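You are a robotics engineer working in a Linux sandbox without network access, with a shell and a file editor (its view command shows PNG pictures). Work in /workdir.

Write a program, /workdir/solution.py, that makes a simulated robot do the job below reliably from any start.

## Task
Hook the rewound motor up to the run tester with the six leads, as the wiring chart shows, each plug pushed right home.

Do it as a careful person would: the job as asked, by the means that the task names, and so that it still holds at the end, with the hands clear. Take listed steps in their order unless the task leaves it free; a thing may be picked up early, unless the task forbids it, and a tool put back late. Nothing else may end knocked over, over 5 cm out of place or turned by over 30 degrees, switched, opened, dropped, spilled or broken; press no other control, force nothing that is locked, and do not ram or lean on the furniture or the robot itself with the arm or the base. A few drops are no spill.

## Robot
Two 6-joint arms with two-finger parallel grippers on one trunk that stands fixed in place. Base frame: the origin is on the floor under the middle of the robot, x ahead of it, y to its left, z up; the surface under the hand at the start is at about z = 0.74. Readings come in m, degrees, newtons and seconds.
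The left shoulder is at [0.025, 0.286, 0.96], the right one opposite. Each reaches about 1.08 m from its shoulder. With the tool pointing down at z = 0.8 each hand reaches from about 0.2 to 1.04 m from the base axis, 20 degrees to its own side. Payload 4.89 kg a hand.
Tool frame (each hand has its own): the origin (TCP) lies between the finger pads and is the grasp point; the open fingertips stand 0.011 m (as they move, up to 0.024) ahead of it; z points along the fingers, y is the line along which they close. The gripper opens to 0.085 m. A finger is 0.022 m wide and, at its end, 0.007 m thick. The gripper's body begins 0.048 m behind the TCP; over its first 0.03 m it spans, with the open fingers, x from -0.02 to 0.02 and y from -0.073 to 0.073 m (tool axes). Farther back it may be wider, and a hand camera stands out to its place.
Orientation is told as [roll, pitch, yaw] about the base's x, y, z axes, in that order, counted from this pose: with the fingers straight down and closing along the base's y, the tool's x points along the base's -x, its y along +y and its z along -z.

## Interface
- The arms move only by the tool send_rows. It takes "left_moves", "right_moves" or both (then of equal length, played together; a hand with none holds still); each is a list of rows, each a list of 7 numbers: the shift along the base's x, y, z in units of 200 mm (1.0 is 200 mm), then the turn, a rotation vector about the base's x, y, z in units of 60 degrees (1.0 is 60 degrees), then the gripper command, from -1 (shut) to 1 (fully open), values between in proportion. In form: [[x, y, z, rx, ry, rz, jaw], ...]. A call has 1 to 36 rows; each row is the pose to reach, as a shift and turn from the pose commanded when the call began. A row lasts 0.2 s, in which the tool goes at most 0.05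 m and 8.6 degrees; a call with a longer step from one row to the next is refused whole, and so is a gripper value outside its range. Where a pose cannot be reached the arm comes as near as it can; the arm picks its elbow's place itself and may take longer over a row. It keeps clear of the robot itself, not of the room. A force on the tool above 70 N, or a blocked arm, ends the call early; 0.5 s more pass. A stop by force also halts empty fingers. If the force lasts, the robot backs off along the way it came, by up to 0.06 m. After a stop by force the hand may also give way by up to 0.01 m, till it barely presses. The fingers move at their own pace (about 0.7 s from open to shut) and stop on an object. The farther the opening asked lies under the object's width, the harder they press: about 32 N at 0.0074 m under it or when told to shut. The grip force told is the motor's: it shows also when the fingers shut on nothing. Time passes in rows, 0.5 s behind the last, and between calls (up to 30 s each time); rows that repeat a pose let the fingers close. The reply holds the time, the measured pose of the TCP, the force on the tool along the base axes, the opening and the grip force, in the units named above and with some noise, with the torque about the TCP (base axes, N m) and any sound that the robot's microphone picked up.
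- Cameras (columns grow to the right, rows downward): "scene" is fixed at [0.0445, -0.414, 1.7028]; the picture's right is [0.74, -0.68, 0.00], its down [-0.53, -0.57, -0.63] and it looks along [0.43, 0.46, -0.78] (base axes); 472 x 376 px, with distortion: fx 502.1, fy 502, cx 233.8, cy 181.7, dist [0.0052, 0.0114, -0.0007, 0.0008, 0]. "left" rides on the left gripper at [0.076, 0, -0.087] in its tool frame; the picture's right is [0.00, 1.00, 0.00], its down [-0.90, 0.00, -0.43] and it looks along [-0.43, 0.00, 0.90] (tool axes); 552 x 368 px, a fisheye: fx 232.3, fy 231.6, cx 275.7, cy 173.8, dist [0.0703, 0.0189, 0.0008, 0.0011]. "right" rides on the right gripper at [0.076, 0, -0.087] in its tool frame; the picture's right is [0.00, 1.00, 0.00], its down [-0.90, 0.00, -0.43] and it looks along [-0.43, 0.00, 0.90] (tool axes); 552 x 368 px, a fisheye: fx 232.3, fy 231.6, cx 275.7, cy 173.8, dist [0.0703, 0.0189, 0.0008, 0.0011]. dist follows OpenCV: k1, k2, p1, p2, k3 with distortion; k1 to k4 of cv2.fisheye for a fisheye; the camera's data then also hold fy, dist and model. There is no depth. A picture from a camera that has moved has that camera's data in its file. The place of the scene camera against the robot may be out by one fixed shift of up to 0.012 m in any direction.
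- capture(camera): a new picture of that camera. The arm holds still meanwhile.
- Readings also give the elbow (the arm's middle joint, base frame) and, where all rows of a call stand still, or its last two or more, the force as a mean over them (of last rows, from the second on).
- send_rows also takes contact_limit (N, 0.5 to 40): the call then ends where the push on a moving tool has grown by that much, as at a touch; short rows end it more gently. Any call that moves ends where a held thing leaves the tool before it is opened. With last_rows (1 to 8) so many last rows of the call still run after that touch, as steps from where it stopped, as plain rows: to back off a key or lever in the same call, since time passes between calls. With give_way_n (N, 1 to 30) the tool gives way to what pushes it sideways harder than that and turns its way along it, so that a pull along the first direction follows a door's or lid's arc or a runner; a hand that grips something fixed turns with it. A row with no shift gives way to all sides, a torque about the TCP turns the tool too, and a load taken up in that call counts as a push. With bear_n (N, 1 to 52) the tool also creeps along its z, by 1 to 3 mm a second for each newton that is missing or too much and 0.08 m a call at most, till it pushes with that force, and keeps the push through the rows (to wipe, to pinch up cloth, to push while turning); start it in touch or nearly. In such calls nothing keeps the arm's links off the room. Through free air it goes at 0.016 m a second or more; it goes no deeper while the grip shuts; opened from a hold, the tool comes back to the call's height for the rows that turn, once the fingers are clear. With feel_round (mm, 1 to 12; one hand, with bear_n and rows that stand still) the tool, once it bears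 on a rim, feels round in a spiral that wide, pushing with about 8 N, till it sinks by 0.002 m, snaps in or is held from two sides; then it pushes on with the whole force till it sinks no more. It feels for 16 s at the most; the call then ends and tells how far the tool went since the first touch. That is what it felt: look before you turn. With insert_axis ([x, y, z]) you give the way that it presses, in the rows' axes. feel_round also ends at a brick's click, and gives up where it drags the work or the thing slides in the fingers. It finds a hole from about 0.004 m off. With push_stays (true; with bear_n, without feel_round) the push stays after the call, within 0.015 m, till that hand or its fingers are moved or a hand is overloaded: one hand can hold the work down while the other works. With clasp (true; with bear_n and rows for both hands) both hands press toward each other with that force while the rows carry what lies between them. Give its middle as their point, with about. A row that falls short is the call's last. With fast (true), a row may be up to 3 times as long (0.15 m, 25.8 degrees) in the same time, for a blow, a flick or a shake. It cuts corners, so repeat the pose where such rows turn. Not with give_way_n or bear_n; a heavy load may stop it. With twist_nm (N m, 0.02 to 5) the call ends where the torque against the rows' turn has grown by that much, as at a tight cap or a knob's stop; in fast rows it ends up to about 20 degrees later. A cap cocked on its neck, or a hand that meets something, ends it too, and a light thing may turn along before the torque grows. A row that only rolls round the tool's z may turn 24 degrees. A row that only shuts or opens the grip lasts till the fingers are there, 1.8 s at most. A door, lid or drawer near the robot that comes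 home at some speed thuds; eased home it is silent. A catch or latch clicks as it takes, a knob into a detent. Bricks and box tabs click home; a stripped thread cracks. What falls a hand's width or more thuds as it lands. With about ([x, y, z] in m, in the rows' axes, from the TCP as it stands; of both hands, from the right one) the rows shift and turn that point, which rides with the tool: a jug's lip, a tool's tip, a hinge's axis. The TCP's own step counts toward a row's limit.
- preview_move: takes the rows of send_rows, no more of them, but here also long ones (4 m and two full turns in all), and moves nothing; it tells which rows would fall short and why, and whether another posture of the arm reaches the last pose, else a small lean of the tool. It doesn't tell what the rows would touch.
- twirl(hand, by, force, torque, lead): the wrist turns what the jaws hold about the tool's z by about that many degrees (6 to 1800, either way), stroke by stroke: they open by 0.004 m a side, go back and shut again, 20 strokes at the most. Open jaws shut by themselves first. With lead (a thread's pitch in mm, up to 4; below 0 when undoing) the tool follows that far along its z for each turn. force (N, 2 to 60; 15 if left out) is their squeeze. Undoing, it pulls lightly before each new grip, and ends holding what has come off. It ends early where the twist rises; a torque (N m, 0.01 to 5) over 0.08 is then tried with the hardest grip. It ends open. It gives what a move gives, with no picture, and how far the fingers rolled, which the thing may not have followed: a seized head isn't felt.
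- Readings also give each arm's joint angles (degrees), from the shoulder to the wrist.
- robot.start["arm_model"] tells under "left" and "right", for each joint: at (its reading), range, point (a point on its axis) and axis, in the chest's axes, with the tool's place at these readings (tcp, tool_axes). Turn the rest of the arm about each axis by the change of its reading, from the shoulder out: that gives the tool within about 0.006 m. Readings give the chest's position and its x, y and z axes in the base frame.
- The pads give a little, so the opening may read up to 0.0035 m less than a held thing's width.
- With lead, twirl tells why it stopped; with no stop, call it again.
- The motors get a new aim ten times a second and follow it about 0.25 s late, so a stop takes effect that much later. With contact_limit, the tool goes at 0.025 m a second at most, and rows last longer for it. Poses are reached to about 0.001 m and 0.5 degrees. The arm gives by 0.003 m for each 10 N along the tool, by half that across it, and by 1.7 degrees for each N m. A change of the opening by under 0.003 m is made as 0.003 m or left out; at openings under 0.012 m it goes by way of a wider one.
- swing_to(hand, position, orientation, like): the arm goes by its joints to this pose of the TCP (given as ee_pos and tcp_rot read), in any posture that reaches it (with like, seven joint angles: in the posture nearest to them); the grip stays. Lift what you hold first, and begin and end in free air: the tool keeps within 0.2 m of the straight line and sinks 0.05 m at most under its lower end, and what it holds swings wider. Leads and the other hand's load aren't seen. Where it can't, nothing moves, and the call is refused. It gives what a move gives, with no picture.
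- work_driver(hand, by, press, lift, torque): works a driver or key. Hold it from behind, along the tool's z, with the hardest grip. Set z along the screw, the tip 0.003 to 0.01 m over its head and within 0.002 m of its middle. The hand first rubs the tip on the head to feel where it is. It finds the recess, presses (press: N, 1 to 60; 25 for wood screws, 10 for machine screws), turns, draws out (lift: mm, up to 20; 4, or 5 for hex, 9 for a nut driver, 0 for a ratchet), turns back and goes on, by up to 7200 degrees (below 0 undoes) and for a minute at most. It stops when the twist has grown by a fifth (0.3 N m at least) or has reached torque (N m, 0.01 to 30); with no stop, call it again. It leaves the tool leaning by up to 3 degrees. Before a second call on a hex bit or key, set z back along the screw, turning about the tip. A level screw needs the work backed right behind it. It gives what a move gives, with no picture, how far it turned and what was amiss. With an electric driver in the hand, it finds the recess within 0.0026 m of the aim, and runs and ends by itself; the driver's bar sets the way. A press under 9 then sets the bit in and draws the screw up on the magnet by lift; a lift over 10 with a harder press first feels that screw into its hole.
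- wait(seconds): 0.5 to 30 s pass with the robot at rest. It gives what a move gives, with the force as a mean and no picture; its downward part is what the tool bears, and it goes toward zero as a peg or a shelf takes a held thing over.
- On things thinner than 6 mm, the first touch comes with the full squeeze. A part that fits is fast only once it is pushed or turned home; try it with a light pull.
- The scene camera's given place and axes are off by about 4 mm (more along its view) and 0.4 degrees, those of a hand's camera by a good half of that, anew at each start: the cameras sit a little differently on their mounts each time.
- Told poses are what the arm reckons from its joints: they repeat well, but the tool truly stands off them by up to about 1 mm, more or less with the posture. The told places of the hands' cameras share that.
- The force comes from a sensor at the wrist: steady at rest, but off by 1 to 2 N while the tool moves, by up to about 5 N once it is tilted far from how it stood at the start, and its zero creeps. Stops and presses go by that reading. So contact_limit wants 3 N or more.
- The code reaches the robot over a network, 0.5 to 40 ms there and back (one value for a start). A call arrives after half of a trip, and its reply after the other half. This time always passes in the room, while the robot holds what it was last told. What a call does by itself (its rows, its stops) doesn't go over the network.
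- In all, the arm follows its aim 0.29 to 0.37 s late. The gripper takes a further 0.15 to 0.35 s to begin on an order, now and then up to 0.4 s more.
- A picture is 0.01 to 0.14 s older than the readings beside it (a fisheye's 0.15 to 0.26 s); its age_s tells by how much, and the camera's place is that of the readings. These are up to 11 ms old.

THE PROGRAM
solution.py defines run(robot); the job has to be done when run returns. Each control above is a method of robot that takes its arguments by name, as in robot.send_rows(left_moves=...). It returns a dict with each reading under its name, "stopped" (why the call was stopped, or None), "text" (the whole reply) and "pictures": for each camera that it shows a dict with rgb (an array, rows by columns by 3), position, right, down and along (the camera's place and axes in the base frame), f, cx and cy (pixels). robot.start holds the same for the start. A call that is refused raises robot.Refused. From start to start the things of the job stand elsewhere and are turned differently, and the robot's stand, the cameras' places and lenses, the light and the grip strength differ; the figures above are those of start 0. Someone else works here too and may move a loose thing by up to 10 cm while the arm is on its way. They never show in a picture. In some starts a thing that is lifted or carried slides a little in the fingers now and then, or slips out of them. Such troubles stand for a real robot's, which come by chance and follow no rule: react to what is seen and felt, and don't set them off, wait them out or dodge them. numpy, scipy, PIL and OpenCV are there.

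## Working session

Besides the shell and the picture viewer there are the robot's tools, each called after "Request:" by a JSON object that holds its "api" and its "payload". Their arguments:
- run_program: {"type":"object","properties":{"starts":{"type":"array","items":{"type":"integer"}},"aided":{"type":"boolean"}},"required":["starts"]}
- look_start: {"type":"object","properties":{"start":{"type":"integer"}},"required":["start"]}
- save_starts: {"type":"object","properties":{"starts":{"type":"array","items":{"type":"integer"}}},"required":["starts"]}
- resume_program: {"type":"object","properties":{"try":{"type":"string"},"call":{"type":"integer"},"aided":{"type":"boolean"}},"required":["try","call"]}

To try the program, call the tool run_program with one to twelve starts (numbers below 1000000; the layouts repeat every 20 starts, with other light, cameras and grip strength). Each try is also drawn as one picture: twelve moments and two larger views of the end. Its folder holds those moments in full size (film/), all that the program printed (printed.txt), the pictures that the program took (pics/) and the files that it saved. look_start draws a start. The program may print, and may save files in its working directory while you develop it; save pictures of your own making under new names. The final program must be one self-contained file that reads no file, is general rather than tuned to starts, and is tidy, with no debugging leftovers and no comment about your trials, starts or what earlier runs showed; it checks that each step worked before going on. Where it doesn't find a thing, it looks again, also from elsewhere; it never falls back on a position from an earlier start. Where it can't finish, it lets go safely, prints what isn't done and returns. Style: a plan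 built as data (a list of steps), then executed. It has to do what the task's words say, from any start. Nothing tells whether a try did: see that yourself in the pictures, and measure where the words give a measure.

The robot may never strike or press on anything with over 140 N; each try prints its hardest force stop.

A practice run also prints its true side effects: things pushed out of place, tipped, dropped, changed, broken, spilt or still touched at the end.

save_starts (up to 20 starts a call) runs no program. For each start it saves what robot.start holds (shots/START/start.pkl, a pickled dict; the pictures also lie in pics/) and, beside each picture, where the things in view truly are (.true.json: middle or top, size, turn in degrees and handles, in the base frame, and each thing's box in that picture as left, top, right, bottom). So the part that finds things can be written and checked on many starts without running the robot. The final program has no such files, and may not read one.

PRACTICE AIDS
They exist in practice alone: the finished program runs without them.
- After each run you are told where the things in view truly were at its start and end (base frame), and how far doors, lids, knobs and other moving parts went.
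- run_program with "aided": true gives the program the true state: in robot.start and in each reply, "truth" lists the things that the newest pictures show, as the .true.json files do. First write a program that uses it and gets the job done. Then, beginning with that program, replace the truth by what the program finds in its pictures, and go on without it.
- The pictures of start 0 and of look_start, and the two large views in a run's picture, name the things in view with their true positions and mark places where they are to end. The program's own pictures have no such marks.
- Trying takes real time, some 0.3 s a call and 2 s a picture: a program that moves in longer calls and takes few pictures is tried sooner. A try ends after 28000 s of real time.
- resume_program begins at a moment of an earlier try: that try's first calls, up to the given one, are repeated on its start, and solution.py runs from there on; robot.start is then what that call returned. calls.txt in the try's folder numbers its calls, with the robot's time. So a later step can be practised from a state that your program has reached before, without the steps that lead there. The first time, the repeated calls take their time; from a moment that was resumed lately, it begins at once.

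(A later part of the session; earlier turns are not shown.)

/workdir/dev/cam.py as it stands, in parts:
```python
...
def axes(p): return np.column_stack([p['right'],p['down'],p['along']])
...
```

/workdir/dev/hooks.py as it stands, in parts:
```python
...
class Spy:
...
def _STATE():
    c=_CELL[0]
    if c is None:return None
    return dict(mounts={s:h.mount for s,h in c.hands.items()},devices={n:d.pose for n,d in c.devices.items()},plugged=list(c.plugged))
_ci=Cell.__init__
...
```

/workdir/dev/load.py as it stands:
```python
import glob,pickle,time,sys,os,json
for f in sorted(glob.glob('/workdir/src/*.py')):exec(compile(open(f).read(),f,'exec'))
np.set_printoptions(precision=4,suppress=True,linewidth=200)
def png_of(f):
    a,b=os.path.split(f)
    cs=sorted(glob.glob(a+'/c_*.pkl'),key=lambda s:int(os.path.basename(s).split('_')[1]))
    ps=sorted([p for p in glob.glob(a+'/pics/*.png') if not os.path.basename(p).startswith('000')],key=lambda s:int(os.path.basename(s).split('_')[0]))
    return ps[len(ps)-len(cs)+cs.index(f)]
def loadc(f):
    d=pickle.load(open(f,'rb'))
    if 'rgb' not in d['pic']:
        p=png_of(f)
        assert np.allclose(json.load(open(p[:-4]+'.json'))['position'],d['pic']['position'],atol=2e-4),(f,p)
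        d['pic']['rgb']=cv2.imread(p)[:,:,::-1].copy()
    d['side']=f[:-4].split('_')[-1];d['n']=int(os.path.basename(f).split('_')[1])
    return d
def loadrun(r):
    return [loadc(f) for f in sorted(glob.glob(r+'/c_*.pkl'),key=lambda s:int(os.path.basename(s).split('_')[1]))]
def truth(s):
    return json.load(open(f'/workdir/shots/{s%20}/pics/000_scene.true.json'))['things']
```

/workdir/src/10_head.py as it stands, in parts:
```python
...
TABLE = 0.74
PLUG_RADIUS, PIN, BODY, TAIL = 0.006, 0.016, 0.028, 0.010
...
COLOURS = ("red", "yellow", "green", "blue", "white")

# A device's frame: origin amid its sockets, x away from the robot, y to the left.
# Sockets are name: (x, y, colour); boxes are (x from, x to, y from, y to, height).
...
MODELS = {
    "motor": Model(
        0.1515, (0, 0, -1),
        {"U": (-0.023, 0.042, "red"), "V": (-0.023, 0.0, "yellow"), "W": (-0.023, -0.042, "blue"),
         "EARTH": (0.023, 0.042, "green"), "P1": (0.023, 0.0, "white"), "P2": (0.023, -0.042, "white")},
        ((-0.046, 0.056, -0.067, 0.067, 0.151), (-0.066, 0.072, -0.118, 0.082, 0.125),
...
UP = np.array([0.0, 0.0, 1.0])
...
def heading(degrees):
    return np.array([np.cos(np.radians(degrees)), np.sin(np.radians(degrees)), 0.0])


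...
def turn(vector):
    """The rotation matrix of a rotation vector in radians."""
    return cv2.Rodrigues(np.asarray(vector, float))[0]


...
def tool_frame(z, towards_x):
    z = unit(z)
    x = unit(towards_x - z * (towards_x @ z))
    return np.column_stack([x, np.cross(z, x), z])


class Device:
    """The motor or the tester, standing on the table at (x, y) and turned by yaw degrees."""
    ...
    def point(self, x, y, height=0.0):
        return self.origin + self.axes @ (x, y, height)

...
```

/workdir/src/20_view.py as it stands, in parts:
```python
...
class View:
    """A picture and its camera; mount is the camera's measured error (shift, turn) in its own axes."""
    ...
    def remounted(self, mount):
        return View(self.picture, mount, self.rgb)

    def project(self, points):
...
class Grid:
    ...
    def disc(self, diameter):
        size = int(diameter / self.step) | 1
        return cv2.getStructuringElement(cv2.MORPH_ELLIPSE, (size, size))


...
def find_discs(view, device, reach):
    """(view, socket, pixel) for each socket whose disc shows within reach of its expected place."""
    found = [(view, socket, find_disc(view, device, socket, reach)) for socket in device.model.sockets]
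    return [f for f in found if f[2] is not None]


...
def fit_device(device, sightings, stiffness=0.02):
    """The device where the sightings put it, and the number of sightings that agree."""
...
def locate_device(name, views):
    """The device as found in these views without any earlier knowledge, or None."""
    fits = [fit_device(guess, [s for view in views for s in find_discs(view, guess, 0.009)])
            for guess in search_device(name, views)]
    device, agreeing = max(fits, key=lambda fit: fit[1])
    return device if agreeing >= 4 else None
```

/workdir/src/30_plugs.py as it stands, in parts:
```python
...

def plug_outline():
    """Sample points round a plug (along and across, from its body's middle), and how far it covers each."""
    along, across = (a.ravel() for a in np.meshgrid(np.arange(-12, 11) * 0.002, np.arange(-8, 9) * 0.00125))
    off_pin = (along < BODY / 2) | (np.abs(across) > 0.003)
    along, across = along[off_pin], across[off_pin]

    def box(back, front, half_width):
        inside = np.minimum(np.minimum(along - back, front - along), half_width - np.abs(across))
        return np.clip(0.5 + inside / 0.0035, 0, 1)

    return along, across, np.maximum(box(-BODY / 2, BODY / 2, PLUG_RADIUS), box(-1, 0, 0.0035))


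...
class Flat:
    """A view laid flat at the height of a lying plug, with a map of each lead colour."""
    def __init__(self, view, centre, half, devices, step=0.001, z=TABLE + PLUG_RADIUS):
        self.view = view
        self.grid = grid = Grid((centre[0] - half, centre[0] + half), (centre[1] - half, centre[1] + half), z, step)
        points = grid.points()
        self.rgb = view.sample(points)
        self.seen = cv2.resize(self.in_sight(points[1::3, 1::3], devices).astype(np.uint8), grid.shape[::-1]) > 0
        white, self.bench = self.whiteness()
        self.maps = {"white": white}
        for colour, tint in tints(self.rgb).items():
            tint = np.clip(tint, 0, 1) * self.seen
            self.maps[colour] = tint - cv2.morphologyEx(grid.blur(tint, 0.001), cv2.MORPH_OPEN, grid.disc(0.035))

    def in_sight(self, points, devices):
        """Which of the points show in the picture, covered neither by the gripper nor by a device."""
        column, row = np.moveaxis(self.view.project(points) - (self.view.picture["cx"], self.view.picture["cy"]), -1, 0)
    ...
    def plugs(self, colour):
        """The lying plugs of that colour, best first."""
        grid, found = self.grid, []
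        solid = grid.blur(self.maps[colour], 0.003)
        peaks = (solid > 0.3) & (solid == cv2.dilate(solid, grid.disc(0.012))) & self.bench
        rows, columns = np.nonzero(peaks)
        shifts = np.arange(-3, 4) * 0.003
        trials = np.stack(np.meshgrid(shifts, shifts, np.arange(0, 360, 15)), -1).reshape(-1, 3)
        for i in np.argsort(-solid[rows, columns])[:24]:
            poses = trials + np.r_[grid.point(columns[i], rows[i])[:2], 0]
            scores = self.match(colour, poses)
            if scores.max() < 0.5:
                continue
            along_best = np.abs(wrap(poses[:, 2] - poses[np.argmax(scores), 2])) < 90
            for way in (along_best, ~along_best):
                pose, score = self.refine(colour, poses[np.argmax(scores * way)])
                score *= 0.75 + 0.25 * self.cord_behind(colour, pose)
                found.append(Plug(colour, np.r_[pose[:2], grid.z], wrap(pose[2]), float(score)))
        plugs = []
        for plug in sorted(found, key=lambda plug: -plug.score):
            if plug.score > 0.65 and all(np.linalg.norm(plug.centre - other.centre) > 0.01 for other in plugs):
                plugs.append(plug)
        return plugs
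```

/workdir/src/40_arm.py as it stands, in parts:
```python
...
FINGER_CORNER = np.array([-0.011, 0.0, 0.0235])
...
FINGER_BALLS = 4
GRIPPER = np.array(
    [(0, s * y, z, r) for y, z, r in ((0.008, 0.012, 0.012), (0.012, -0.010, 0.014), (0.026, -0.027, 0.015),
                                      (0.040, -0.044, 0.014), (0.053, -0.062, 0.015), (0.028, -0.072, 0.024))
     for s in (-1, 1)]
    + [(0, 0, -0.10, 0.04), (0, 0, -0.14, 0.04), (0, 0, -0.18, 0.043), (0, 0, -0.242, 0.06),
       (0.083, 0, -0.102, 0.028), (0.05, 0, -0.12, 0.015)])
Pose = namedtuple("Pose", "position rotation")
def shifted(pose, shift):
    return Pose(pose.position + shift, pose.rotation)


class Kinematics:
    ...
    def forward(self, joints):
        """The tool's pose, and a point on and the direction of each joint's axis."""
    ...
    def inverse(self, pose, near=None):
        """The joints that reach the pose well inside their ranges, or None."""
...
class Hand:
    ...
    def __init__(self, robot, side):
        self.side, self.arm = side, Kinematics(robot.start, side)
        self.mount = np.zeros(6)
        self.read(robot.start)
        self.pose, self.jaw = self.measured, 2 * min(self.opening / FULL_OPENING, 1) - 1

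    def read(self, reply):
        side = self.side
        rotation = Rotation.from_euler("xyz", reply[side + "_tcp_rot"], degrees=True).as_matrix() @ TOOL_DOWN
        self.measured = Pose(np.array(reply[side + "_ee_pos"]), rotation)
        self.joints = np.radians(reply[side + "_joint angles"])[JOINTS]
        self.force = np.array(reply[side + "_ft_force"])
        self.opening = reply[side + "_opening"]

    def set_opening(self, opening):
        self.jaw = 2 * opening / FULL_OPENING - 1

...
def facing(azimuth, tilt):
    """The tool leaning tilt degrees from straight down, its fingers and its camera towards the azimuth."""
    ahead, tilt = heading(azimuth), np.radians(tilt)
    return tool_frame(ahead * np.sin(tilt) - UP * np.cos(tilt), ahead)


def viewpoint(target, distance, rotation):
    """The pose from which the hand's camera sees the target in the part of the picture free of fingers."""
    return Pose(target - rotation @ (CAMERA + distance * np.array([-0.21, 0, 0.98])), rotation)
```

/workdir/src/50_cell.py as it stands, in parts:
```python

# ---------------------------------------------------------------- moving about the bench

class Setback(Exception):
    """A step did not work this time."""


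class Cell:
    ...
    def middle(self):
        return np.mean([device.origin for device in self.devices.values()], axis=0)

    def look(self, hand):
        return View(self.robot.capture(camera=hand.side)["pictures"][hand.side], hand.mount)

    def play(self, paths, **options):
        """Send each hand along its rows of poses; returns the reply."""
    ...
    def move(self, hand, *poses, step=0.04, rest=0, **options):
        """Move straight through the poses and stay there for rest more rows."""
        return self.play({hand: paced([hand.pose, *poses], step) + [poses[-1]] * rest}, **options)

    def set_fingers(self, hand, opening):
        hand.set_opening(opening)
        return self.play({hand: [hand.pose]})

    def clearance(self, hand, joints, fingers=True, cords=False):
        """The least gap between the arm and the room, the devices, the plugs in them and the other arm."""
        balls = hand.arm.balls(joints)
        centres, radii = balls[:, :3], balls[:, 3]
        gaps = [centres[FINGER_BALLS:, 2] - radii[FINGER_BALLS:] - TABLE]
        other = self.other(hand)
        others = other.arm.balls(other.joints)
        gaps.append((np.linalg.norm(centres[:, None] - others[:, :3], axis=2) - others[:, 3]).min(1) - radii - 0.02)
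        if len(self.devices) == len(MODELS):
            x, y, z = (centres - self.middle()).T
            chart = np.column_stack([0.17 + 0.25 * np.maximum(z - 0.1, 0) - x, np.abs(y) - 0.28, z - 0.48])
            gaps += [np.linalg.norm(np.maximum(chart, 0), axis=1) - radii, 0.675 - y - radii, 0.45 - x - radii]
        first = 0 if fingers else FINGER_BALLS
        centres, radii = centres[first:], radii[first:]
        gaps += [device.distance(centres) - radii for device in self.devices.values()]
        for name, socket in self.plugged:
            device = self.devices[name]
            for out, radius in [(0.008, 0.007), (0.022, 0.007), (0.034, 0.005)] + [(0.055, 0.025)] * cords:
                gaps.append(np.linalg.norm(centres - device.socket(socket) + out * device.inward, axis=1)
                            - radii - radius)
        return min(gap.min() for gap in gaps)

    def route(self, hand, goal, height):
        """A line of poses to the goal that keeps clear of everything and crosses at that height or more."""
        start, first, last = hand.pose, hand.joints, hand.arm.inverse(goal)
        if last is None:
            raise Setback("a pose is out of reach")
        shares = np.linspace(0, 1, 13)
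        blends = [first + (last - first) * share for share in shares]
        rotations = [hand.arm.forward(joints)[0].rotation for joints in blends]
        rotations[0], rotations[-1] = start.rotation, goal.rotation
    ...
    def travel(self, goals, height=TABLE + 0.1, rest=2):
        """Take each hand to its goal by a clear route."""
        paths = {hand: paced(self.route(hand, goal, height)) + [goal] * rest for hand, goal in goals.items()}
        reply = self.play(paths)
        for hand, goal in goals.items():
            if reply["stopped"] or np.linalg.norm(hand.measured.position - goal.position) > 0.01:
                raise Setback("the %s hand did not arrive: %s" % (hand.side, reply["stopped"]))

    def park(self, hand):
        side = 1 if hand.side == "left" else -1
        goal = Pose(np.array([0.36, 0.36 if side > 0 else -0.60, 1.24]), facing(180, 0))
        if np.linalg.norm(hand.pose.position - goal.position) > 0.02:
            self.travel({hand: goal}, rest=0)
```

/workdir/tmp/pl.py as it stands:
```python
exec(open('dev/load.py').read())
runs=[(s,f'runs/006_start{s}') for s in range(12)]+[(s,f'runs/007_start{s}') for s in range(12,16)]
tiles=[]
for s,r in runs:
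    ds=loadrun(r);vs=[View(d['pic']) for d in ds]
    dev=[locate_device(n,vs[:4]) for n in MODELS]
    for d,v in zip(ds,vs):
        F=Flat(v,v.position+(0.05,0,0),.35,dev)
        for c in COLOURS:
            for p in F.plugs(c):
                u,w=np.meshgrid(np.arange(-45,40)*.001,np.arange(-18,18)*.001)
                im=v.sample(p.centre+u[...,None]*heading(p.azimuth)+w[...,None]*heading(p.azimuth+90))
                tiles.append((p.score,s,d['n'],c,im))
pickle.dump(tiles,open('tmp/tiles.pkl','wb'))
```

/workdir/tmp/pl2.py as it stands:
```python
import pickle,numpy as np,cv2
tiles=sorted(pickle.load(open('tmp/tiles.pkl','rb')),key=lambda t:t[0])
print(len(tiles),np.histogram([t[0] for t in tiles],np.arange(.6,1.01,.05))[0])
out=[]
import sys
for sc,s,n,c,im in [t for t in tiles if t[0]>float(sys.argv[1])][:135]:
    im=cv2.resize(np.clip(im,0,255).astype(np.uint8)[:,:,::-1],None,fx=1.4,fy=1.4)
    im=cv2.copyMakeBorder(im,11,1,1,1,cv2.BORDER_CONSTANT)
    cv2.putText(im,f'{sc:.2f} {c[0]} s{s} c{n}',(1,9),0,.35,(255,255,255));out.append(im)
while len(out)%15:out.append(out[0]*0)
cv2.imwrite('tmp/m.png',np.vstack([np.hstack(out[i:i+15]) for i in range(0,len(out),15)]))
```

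View /workdir/tmp/m.png

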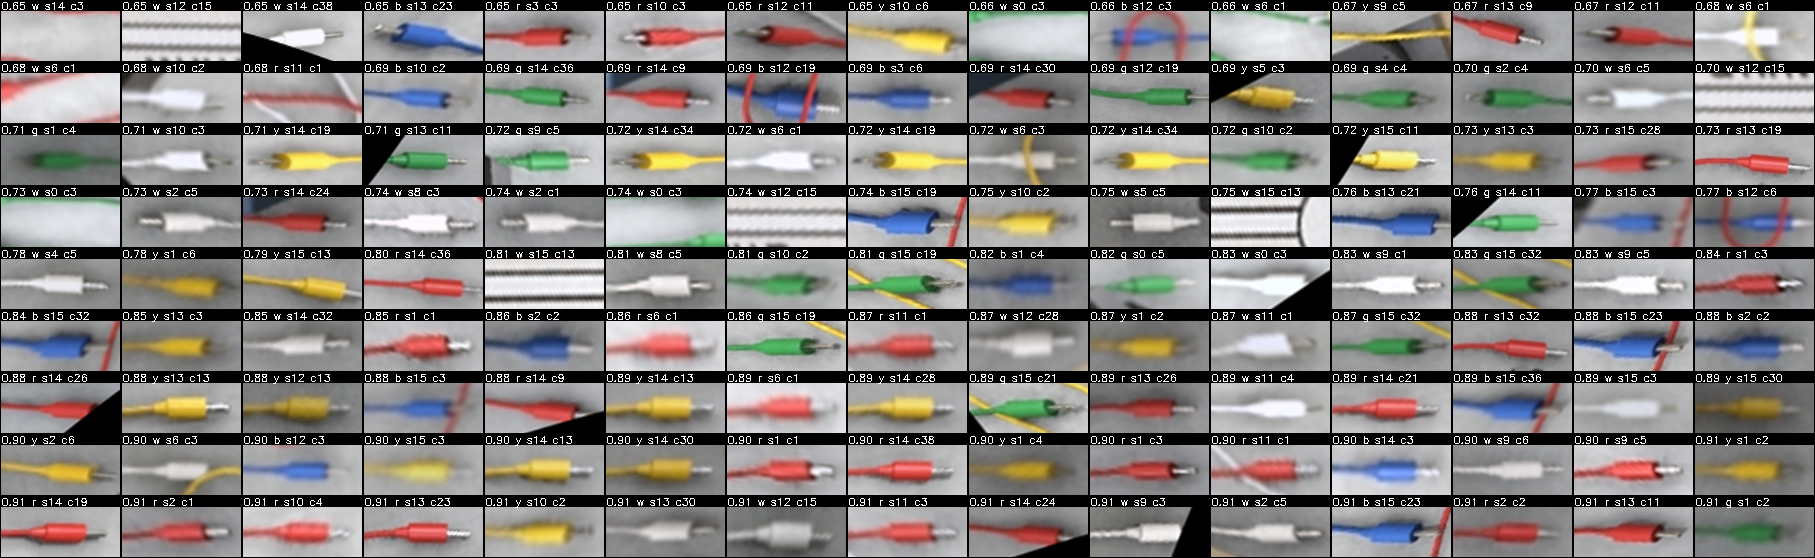

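```bash
cd /workdir
cat >> src/20_view.py <<'EOF'


def calibrate(devices, sightings):
    """The cameras' mount errors and the devices' places that fit (side, device name, sighting) best."""
    sides, names = ("left", "right"), list(devices)

    def unpack(values):
        return (dict(zip(sides, values[:12].reshape(2, 6))),
                {name: Device(name, *pose) for name, pose in zip(names, values[12:].reshape(-1, 3))})

    def residuals(values):
        mounts, placed = unpack(values)
        views = {view: view.remounted(mounts[side]) for side, view in {(s[0], s[2][0]) for s in sightings}}
        errors = [views[view].project(placed[name].socket(socket)) - pixel
                  for _, name, (view, socket, pixel) in sightings]
        return np.r_[np.ravel(errors) / 0.6, values[:12] / np.tile([0.002] * 3 + [0.004] * 3, 2)]

    values = np.r_[np.zeros(12), np.ravel([devices[name].pose for name in names])]
    scale = np.r_[np.full(12, 0.001), np.tile([0.001, 0.001, 0.3], len(names))]
    for loss in ("soft_l1", "cauchy"):
        values = least_squares(residuals, values, x_scale=scale, loss=loss, f_scale=1.5).x
    return unpack(values)
EOF
python - <<'EOF'
s=open('/workdir/src/40_arm.py').read()
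s=s.replace('''        self.mount = np.zeros(6)
''','''        self.mount = np.zeros(6)
        self.hold = None
''')
s+='''

class Hold:
    """How a plug sits in the fingers: their tilt when they took it and how far behind its front they grip."""

    def __init__(self, tilt, back, lift=0.0007):
        self.tilt, self.back = tilt, back
        self.pin = np.array([np.cos(np.radians(tilt)), 0, np.sin(np.radians(tilt))])
        self.under = np.array([-self.pin[2], 0, self.pin[0]])
        self.tip = FINGER_CORNER - (PLUG_RADIUS - lift) * self.under + (back + PIN) * self.pin

    def lying(self, plug, skew=0.0, aside=0.0):
        """The tool's pose, fingertips on the bench, about a lying plug."""
        rotation = facing(plug.azimuth + skew, self.tilt)
        spot = plug.centre + (BODY / 2 - self.back) * heading(plug.azimuth) + aside * rotation[:, 1]
        return Pose(np.r_[spot[:2], TABLE] - rotation @ FINGER_CORNER, rotation)

    def entering(self, device, socket, spin, depth=0.0):
        """The tool's pose, spun about the pin by spin degrees, with the pin that deep in the socket."""
        upright = device.axes[:, 0] if abs(device.inward[2]) > 0.5 else -UP
        under = turn(np.radians(spin) * device.inward) @ upright
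        rotation = tool_frame(self.pin[2] * device.inward + self.pin[0] * under, device.inward)
        return Pose(device.socket(socket) + depth * device.inward - rotation @ self.tip, rotation)
'''
open('/workdir/src/40_arm.py','w').write(s)

s=open('/workdir/src/50_cell.py').read()
old=s[s.index('    def clearance('):s.index('    def route(')]
new='''    def clearance(self, hand, joints, fingers=True, cords=False, alone=False):
        """The least gap between the arm and the room, the devices, the plugs in them and the other arm."""
        balls = hand.arm.balls(joints)
        centres, radii = balls[:, :3], balls[:, 3]
        gaps = [centres[FINGER_BALLS:, 2] - radii[FINGER_BALLS:] - TABLE,
                (np.hypot(centres[:, 0], centres[:, 1]) - radii - TRUNK_RADIUS)[:len(GRIPPER)]]
        if not alone:
            other = self.other(hand)
            others = other.arm.balls(other.joints)
            gaps.append((np.linalg.norm(centres[:, None] - others[:, :3], axis=2) - others[:, 3]).min(1) - radii - 0.02)
        if len(self.devices) == len(MODELS):
            x, y, z = (centres - self.middle()).T
            chart = np.column_stack([0.17 + 0.25 * np.maximum(z - 0.1, 0) - x, np.abs(y) - 0.28, z - 0.48])
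            gaps += [np.linalg.norm(np.maximum(chart, 0), axis=1) - radii, 0.675 - y - radii, 0.45 - x - radii]
        if not fingers:
            centres, radii = centres[FINGER_BALLS:], radii[FINGER_BALLS:]
        elif hand.hold:
            tool = hand.arm.forward(joints)[0]
            centres, radii = np.vstack([centres, tool.position + tool.rotation @ hand.hold.tip]), np.r_[radii, 0.008]
        gaps += [device.distance(centres) - radii for device in self.devices.values()]
        for name, socket in self.plugged:
            device = self.devices[name]
            for out, radius in [(0.008, 0.007), (0.022, 0.007), (0.034, 0.005)] + [(0.055, 0.025)] * cords:
                gaps.append(np.linalg.norm(centres - device.socket(socket) + out * device.inward, axis=1)
                            - radii - radius)
        return min(gap.min() for gap in gaps)

    def room_at(self, hand, pose, **options):
        """The clearance at a pose, with the other arm out of the way; minus one where it is out of reach."""
        joints = hand.arm.inverse(pose)
        return -1.0 if joints is None else self.clearance(hand, joints, alone=True, **options)

'''
s=s.replace(old,new)
s=s.replace('''# ---------------------------------------------------------------- moving about the bench
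''','''# ---------------------------------------------------------------- moving about the bench

TRUNK_RADIUS = 0.13

''')
open('/workdir/src/50_cell.py','w').write(s)
EOF
cat > src/60_job.py <<'EOF'


# ---------------------------------------------------------------- the job

NARROW = 0.021
# For each device: how the hand may be spun about the pin (best first), and from how far it looks before it enters.
SPINS = {"motor": (50, 65, 35, 80, 20, 95, 5, -10, -25), "tester": (10, 0, 20, -10, 30, -20, 40, -30)}
STANDOFF = {"motor": 0.075, "tester": 0.05}
Grasp = namedtuple("Grasp", "cost hand plug hold skew aside opening")


class Job(Cell):
    """The steps of the job."""

    def __init__(self, robot):
        super().__init__(robot)
        self.loose = {lead: [] for lead in LEADS}

    # ------------------------------------------------------------ looking

    def take_turn(self, hand):
        self.park(self.other(hand))

    def survey(self):
        """Find both devices, measure how the hands' cameras sit, and note where the plugs lie."""
        for hand in self.hands.values():
            hand.set_opening(NARROW)
        views = []
        for x, y in ((0.46, 0.21), (0.62, 0.27), (0.78, 0.21), (0.40, 0.4), (0.62, 0.16)):
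            self.travel({hand: Pose(np.array([x, y * side, 1.04]), facing(180, 0))
                         for hand, side in zip(self.hands.values(), (1, -1))})
            views += [(hand.side, self.look(hand)) for hand in self.hands.values()]
            found = {name: locate_device(name, [view for _, view in views]) for name in MODELS if len(views) > 2}
            if found and all(found.values()):
                break
        else:
            raise Setback("the motor or the tester is not to be seen")
        self.devices = found
        for hand in reversed(list(self.hands.values())):
            self.take_turn(hand)
            views += [(hand.side, view) for view in self.circle_devices(hand)]
        mounts, self.devices = calibrate(self.devices, [
            (side, name, sighting) for side, view in views for name, device in self.devices.items()
            for sighting in find_discs(view, device, 0.009)])
        for side, mount in mounts.items():
            self.hands[side].mount = mount
        log("mounts", mounts, {n: d.pose for n, d in self.devices.items()})
        flats = [Flat(view.remounted(mounts[side]), view.position, 0.36, self.devices.values())
                 for side, view in views[:4]]
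        self.sort_plugs(flats)
        log("loose", {k: [(p.centre[:2], round(p.azimuth), round(p.score, 2)) for p in v] for k, v in self.loose.items()})

    def circle_devices(self, hand):
        """Close views of both devices from several sides."""
        motor, tester = self.devices["motor"], self.devices["tester"]
        panel, face = motor.point(0, 0, motor.model.height), tester.point(-0.06, 0, tester.model.height)
        side = 1 if hand.side == "left" else -1
        stations = [(face, 0.17, tester.pose[2], 40), (face, 0.2, tester.pose[2] + 60 * side, 25),
                    (panel, 0.17, 30 * side, 12), (panel, 0.17, 100 * side, 12), (panel, 0.18, 180, 5)]
        for target, distance, azimuth, tilt in stations:
            pose = viewpoint(target, distance, facing(azimuth, tilt))
            if self.room_at(hand, pose) > 0.02:
                self.travel({hand: pose})
                yield self.look(hand)

    def on_bench(self, plug):
        x, y, _ = plug.centre - self.middle()
        return -0.32 < x < 0.17 and abs(y) < 0.66

    def sort_plugs(self, flats):
        for colour in COLOURS:
            plugs = distinct([plug for flat in flats for plug in flat.plugs(colour) if self.on_bench(plug)], 0.011)
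            leads = [lead for lead in LEADS if LEADS[lead].colour == colour]
            plugs = sorted(plugs[:2 * len(leads)], key=lambda plug: plug.centre[1])
            if len(leads) == 1 or len(plugs) < 2:
                self.loose[leads[0]] = plugs
            else:
                cut = np.argmax(np.diff([plug.centre[1] for plug in plugs])) + 1
                self.loose[leads[0]], self.loose[leads[1]] = plugs[:cut], plugs[cut:]

    def inspect(self, hand, point, azimuth):
        """A flat view of the bench round the point, from straight above it."""
        for change in (0, 30, -30, 60, -60, 100, -100, 140, -140, 180):
            for distance in (0.23, 0.28, 0.34):
                pose = viewpoint(point, distance, facing(azimuth + change, 12))
                if self.room_at(hand, pose, cords=True) > 0.02:
                    self.travel({hand: pose}, height=pose.position[2])
                    return Flat(self.look(hand), point, 0.16, self.devices.values())
        raise Setback("a place on the bench cannot be looked at")

    def note_plugs(self, lead, flat):
        """Bring the lead's known plugs up to date with a view; returns those that it shows."""
        shown = [plug for plug in flat.plugs(LEADS[lead].colour) if self.on_bench(plug) and plug.score > 0.75]
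        unseen = [plug for plug in self.loose[lead] if not flat.shows(plug.centre)]
        self.loose[lead] = distinct(shown + unseen, 0.011)[:2]
        return shown

    def recheck(self, hand, name):
        """Correct a device's place by what the hand sees of it now."""
        view, device = self.look(hand), self.devices[name]
        sightings = find_discs(view, device, 0.009)
        fitted, agreeing = fit_device(device, sightings, 0.5)
        log("recheck", name, len(sightings), agreeing, (fitted.pose - device.pose) * (1000, 1000, 1))
        if agreeing >= 2:
            self.devices[name] = fitted

    # ------------------------------------------------------------ choosing

    def best_spin(self, hand, hold, name, socket):
        """The cost of the best way for this hand to put a plug so held into the socket, and its spin."""
        device, ways = self.devices[name], [(np.inf, None)]
        for rank, spin in enumerate(SPINS[name]):
            if 0.15 * rank > min(ways, key=lambda way: way[0])[0]:
                break
            room = self.room_at(hand, hold.entering(device, socket, spin, PIN), fingers=False)
            if room > 0 and self.room_at(hand, hold.entering(device, socket, spin, -STANDOFF[name])) > 0:
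                ways.append((0.15 * rank + 100 * max(0.012 - room, 0), spin))
        return min(ways, key=lambda way: way[0])

    def best_grasp(self, plugs, name, socket, flat=None):
        """The best way to take one of the plugs for that socket, or None."""
        best = Grasp(np.inf, *[None] * 6)
        for hand in self.hands.values():
            for tilt in (45, 35):
                hold = Hold(tilt, 0.020)
                entry, spin = self.best_spin(hand, hold, name, socket)
                if spin is None:
                    continue
                roll = hand.arm.inverse(hold.entering(self.devices[name], socket, spin))[5]
                for plug in plugs:
                    for skew in (0, 10, -10, 20, -20, 30, -30, 40, -40):
                        cost = entry + (45 - tilt) / 20 + (skew / 25) ** 2
                        pose = hold.lying(plug, skew)
                        joints = hand.arm.inverse(pose) if cost < best.cost else None
                        if joints is None:
                            continue
                        room = min(self.clearance(hand, joints, alone=True),
                                   self.room_at(hand, shifted(pose, 0.06 * UP)))
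                        opening = NARROW + 0.0003 * abs(skew)
                        clutter, aside = flat.clutter(plug, hold, skew, opening) if flat else (0, 0)
                        cost += abs(joints[5] - roll) / 3 + 120 * max(0.014 - room, 0) + 8 * clutter
                        if room > 0.003 and cost < best.cost:
                            best = Grasp(cost, hand, plug, hold, skew, aside, opening)
        return best if best.hand else None

    # ------------------------------------------------------------ handling

    def touch_bench(self, hand, pose):
        """Lower the fingertips to the bench; returns how far above it they met something."""
        self.move(hand, shifted(pose, 0.016 * UP), step=0.02, rest=1)
        self.move(hand, shifted(pose, -0.004 * UP), step=0.003, contact_limit=4)
        return hand.measured.position[2] - pose.position[2]

    def holding(self, hand):
        return 0.0085 < hand.opening < 0.0135

    def pick(self, lead, name, socket):
        """Take a loose plug of the lead; returns the hand that holds it."""
        grasp = self.best_grasp(self.loose[lead], name, socket)
        if not grasp:
            raise Setback("no plug of the lead can be taken")
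        self.take_turn(grasp.hand)
        flat = self.inspect(grasp.hand, grasp.plug.centre, grasp.plug.azimuth + grasp.skew)
        grasp = self.best_grasp(self.note_plugs(lead, flat), name, socket, flat)
        if not grasp:
            raise Setback("the plug is not where it was")
        hand, pose = grasp.hand, grasp.hold.lying(grasp.plug, grasp.skew, grasp.aside)
        log("grasp", hand.side, round(grasp.cost, 2), grasp.plug, grasp.hold.tilt, grasp.skew, grasp.aside,
            flat.clutter(grasp.plug, grasp.hold, grasp.skew, grasp.opening))
        self.take_turn(hand)
        hand.set_opening(grasp.opening)
        self.travel({hand: shifted(pose, 0.06 * UP)}, rest=0)
        height = self.touch_bench(hand, pose)
        log("touch", round(height * 1000, 1))
        if height > 0.004:
            self.move(hand, shifted(pose, 0.06 * UP))
            raise Setback("something is under the fingers")
        self.move(hand, shifted(hand.pose, 0.0008 * UP))
        self.set_fingers(hand, 0)
        if not self.holding(hand):
            self.set_fingers(hand, NARROW)
            self.move(hand, shifted(pose, 0.06 * UP))
            raise Setback("the fingers missed the plug")
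        hand.hold = grasp.hold
        self.loose[lead] = [plug for plug in self.loose[lead] if plug is not grasp.plug]
        self.look(hand)
        self.move(hand, shifted(hand.pose, 0.06 * UP), step=0.015)
        return hand

    def depth(self, hand, name, socket):
        device = self.devices[name]
        tip = hand.measured.position + hand.measured.rotation @ hand.hold.tip
        log("   tip", (tip - device.socket(socket)) @ device.axes * 1000)
        return (tip - device.socket(socket)) @ device.inward

    def push(self, hand, name, socket, depth, force):
        """Push the pin on to that depth with at most that force; tells whether it snapped home."""
        way = (depth - self.depth(hand, name, socket)) * self.devices[name].inward
        return "snap" in self.move(hand, shifted(hand.pose, way), step=0.003, contact_limit=force)["text"]

    def insert(self, hand, name, socket):
        hold = hand.hold
        _, spin = self.best_spin(hand, hold, name, socket)
        self.travel({hand: hold.entering(self.devices[name], socket, spin, -STANDOFF[name])}, height=TABLE + 0.12)
        if not self.holding(hand):
            raise Setback("the plug slipped out")
        self.recheck(hand, name)
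        device = self.devices[name]
        self.move(hand, hold.entering(device, socket, spin, -0.006), step=0.015, rest=2)
        self.look(hand)
        home = self.push(hand, name, socket, 0.008, 7)
        if not home and self.depth(hand, name, socket) < 0.004:
            reply = self.play({hand: [hand.pose] * 2}, bear_n=12, feel_round=5, insert_axis=device.inward.tolist())
            home = "snap" in reply["text"]
        for force in (16, 26):
            if not home and self.depth(hand, name, socket) > 0.004:
                home = self.push(hand, name, socket, PIN + 0.003 + 0.0002 * force, force)
        log("home", home, self.depth(hand, name, socket))
        self.look(hand)
        if not home:
            self.move(hand, hold.entering(device, socket, spin, -0.03), step=0.01)
            raise Setback("the plug did not go home")
        hand.pose = hand.measured
        self.set_fingers(hand, NARROW)
        hand.hold = None
        self.plugged[name, socket] = True
        self.move(hand, shifted(hand.pose, -0.07 * hand.pose.rotation[:, 2]), step=0.02, rest=2)
        self.look(hand)

    def connect(self, lead, name):
        socket = getattr(LEADS[lead], name)
        for attempt in range(2):
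            try:
                hand = self.pick(lead, name, socket)
                self.insert(hand, name, socket)
                return
            except Setback as setback:
                log("SETBACK", lead, name, setback)
                print(lead, name, setback)
                for hand in self.hands.values():
                    if hand.hold:
                        self.set_fingers(hand, NARROW)
                        hand.hold = None
EOF
python - <<'EOF'
s=open('/workdir/src/10_head.py').read()
s=s.replace('''# A device's frame''','''# The wiring chart.
Lead = namedtuple("Lead", "colour motor tester")
LEADS = {
    "red": Lead("red", "U", "L1"),
    "yellow": Lead("yellow", "V", "L2"),
    "blue": Lead("blue", "W", "L3"),
    "green": Lead("green", "EARTH", "PE"),
    "first white": Lead("white", "P1", "T1"),
    "second white": Lead("white", "P2", "T2"),
}

# A device's frame''')
open('/workdir/src/10_head.py','w').write(s)
s=open('/workdir/src/30_plugs.py').read()
old=s[s.index('        plugs = []\n'):]
s=s.replace(old,'''        return distinct([plug for plug in found if plug.score > 0.65], 0.01)

    def shows(self, point):
        """Whether the point and the bench close round it are in the view."""
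        ring = point + 0.03 * np.array([heading(angle) for angle in range(0, 360, 45)])
        return self.grid.read(self.seen.astype(np.float32), ring).min() > 0.5

    def clutter(self, plug, hold, skew, opening):
        """How much lies where the fingers would come down beside the plug, and their best shift sideways."""
        ahead, across = heading(plug.azimuth + skew), heading(plug.azimuth + skew + 90)
        spot = plug.centre + (BODY / 2 - hold.back) * heading(plug.azimuth)
        reach = opening / 2 + 0.009
        u, v = (a.reshape(-1, 1) for a in np.meshgrid(np.arange(-0.009, 0.0091, 0.0015), np.arange(-reach, reach, 0.001)))
        amounts = []
        for aside in (0, -0.002, 0.002):
            points = spot + u * ahead + (v + aside) * across
            beside = np.abs((points - plug.centre) @ heading(plug.azimuth + 90)) > PLUG_RADIUS + 0.0025
            amounts.append((self.grid.read(self.busy, points[beside]).sum() / 50 + 20 * abs(aside), aside))
        return min(amounts)
''')
s=s.replace('''grid.disc(0.035))

''','''grid.disc(0.035))
        self.busy = (np.max(list(self.maps.values()), axis=0) > 0.45).astype(np.float32)

''')
s=s.replace('''def plug_outline''','''def distinct(plugs, apart):
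    """The best of the sightings, each plug once."""
    kept = []
    for plug in sorted(plugs, key=lambda plug: -plug.score):
        offsets = [(plug.centre - other.centre) @ np.array([heading(other.azimuth) / 2, heading(other.azimuth + 90)]).T
                   for other in kept]
        if all(np.linalg.norm(offset) > apart for offset in offsets):
            kept.append(plug)
    return kept


def plug_outline''')
open('/workdir/src/30_plugs.py','w').write(s)
s=open('/workdir/dev/hooks.py').read()
s=s.replace("plugged=list(c.plugged))","plugged=list(c.plugged),holds={s:(h.hold.tilt,h.hold.back,h.hold.tip) for s,h in c.hands.items() if h.hold},loose={k:[tuple(p) for p in v] for k,v in getattr(c,'loose',{}).items()})")
s=s.replace("l[:110]","l[:160]")
open('/workdir/dev/hooks.py','w').write(s)
EOF
cat > dev/e7.py <<'EOF'
def run(robot):
    j=Job(Spy(robot));j.survey()
    for lead,names in [("red","tm"),("yellow","tm"),("blue","tm"),("green","tm"),("first white","tm"),("second white","mt")]:
        for n in names:
            log('=====',lead,n);j.connect(lead,{'t':'tester','m':'motor'}[n])
        for h in j.hands.values():j.park(h)
        j.robot.capture(camera='scene')
    print(len(j.plugged),'plugged')
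EOF
cat > dev/build.sh <<'EOF'
#!/bin/sh
cd /workdir; cat src/*.py dev/hooks.py "$@" > solution.py; python -m py_compile solution.py && wc -l solution.py
EOF
chmod +x dev/build.sh; dev/build.sh dev/e7.py
cat > dev/fake.py <<'EOF'
# offline stand-in: kinematics only, for planning tests
exec(open('/workdir/dev/load.py').read())
def log(*a):print(*a)
class Fake:
    def __init__(s,n): s.start=pickle.load(open(f'/workdir/shots/{n%20}/start.pkl','rb'))
def job_from(r,n):
    ds=loadrun(r);vs=[View(d['pic']) for d in ds[:4]]
    j=Job(Fake(n));j.devices={k:locate_device(k,vs) for k in MODELS}
    j.sort_plugs([Flat(v,v.position,.36,j.devices.values()) for v in vs]);return j
EOF
cat > tmp/t1.py <<'EOF'
exec(open('dev/fake.py').read())
for s in range(16):
    j=job_from(f'runs/00{6 if s<12 else 7}_start{s}',s);t0=time.time();out=[]
    for lead,names in [("red","tm"),("yellow","tm"),("blue","tm"),("green","tm"),("first white","tm"),("second white","mt")]:
        for n in names:
            n={'t':'tester','m':'motor'}[n];k=getattr(LEADS[lead],n)
            g=j.best_grasp(j.loose[lead],n,k)
            if g:
                out.append(f"{k}:{g.hand.side[0]}{g.cost:.1f}/{g.skew}/{j.best_spin(g.hand,g.hold,n,k)[1]}"+('*' if g.hold.tilt!=45 else ''))
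                j.loose[lead]=[p for p in j.loose[lead] if p is not g.plug]
            else: out.append(f'{k}:NONE({len(j.loose[lead])})')
            j.plugged[n,k]=True
    print(s,'%.0fs'%(time.time()-t0),' '.join(out))
EOF
python tmp/t1.py
```

```text
1061 solution.py
0 1s L1:l0.6/0/10 U:l0.3/0/50 L2:r0.9/0/10 V:l1.1/0/20 L3:r0.9/0/10 W:r1.2/0/20 PE:r1.3/20/10 EARTH:l5.1/40/80 T1:l0.6/0/10 P1:l1.9/0/95 P2:l1.8/0/95 T2:l0.5/0/10
1 2s L1:l0.6/0/10 U:l0.1/0/50 L2:r0.7/0/10 V:r1.2/0/20 L3:r0.8/0/10 W:r1.5/0/20* PE:r0.9/10/10 EARTH:l4.7/40/80 T1:l0.7/0/10 P1:l1.7/0/95 P2:l1.7/0/95 T2:l0.8/0/10
2 2s L1:l0.5/0/10 U:NONE(1) L2:r1.1/0/20 V:r1.2/0/20 L3:r1.7/0/40 W:r1.2/0/20 PE:l1.3/0/10 EARTH:l2.7/20/80 T1:l0.4/0/10 P1:l1.6/0/95 P2:l2.0/10/95 T2:l1.1/0/10*
3 2s L1:l1.0/-10/10 U:l0.9/-10/50* L2:r0.7/0/10 V:r1.3/0/20 L3:r0.8/0/10 W:r1.1/0/20 PE:r0.8/0/10 EARTH:l4.3/40/80 T1:r1.2/0/10 P1:r2.0/0/5 P2:l1.9/0/95 T2:l0.9/0/10
4 2s L1:l0.7/0/10 U:l0.7/-20/50 L2:l1.3/0/10 V:l1.9/20/20 L3:r0.9/0/10 W:r0.9/0/20 PE:r0.6/0/10 EARTH:l1.6/0/80 T1:l0.7/0/10 P1:l1.7/0/95 P2:l1.8/0/95 T2:l0.8/0/10
5 2s L1:l1.0/0/20 U:l2.2/-30/50 L2:r0.6/0/10 V:r1.4/0/20 L3:r0.9/0/10 W:r1.2/0/20 PE:r1.4/20/10 EARTH:NONE(1) T1:l0.6/0/10 P1:l1.7/0/95 P2:l1.8/0/95 T2:l0.8/0/10
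6 2s L1:l0.5/0/10 U:l0.2/0/50 L2:r0.7/0/10 V:r1.2/0/20 L3:r0.8/0/10 W:r1.1/0/20 PE:r0.6/0/10 EARTH:l1.7/0/80 T1:l0.6/0/10 P1:l1.6/0/95 P2:l1.9/0/95 T2:l1.1/-10/10
7 2s L1:l0.9/-10/10 U:l0.9/-20/50 L2:r0.8/0/10 V:l1.3/0/20 L3:r0.8/0/10 W:r1.3/0/20 PE:r0.7/0/10 EARTH:l2.0/10/80 T1:l0.7/0/10 P1:l1.9/0/95 P2:l1.9/0/95 T2:l0.8/0/10
8 1s L1:l1.0/0/20 U:l0.7/-20/50 L2:r0.7/0/10 V:l1.1/0/20 L3:r0.8/0/10 W:l1.0/0/20 PE:r1.3/20/10 EARTH:NONE(1) T1:l0.5/0/10 P1:l1.5/0/95 P2:l1.8/0/95 T2:l0.8/0/10
9 2s L1:l0.6/0/10 U:l0.2/-10/50 L2:r0.6/0/10 V:r1.3/0/20 L3:r0.9/0/10 W:r1.0/0/20 PE:NONE(2) EARTH:NONE(2) T1:l0.6/0/10 P1:l1.7/0/95 P2:l1.7/0/95 T2:l0.7/0/10
10 2s L1:l1.4/-20/10 U:l1.5/-30/50 L2:r0.6/0/10 V:r1.3/0/20 L3:r1.0/0/10 W:r1.0/0/20 PE:r1.9/20/10* EARTH:NONE(1) T1:l0.6/0/10 P1:l1.7/0/95 P2:l1.9/0/95 T2:NONE(0)
11 2s L1:l0.6/0/10 U:l0.3/-10/50 L2:r1.2/0/10* V:l1.2/0/20 L3:r0.9/0/10 W:r1.1/0/20 PE:r0.8/10/10 EARTH:l4.4/40/80 T1:l0.6/0/10 P1:l2.2/10/95 P2:l1.8/0/95 T2:l0.8/0/10
12 2s L1:l0.8/0/10 U:l0.1/0/50 L2:r0.7/0/10 V:r1.2/0/20 L3:r0.8/0/10 W:r1.1/0/20 PE:r0.8/10/10 EARTH:l5.1/40/80 T1:l0.8/0/10 P1:l1.8/0/95 P2:l1.8/0/95 T2:l0.8/0/10
13 2s L1:l2.5/-20/30 U:NONE(1) L2:r0.6/0/10 V:r1.3/0/20 L3:r0.8/0/10 W:r1.1/0/20 PE:r0.6/0/10 EARTH:l3.3/30/80 T1:l0.7/0/10 P1:l1.7/0/95 P2:l1.8/0/95 T2:l0.8/0/10
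14 1s L1:l0.7/-10/10 U:l3.4/-40/50 L2:r0.8/0/10 V:r1.2/0/20 L3:r0.8/0/10 W:r1.1/0/20 PE:r0.8/0/10 EARTH:r3.3/30/65 T1:l0.5/0/10 P1:l1.6/0/95 P2:l1.7/0/95 T2:l0.7/0/10
15 2s L1:l1.3/-10/10* U:r0.6/-10/50 L2:r0.6/0/10 V:r2.1/20/20 L3:r1.0/0/10 W:r1.0/0/20 PE:r1.4/20/10 EARTH:NONE(1) T1:l0.5/0/10 P1:l1.6/0/95 P2:l1.7/0/95 T2:l0.7/0/10
```

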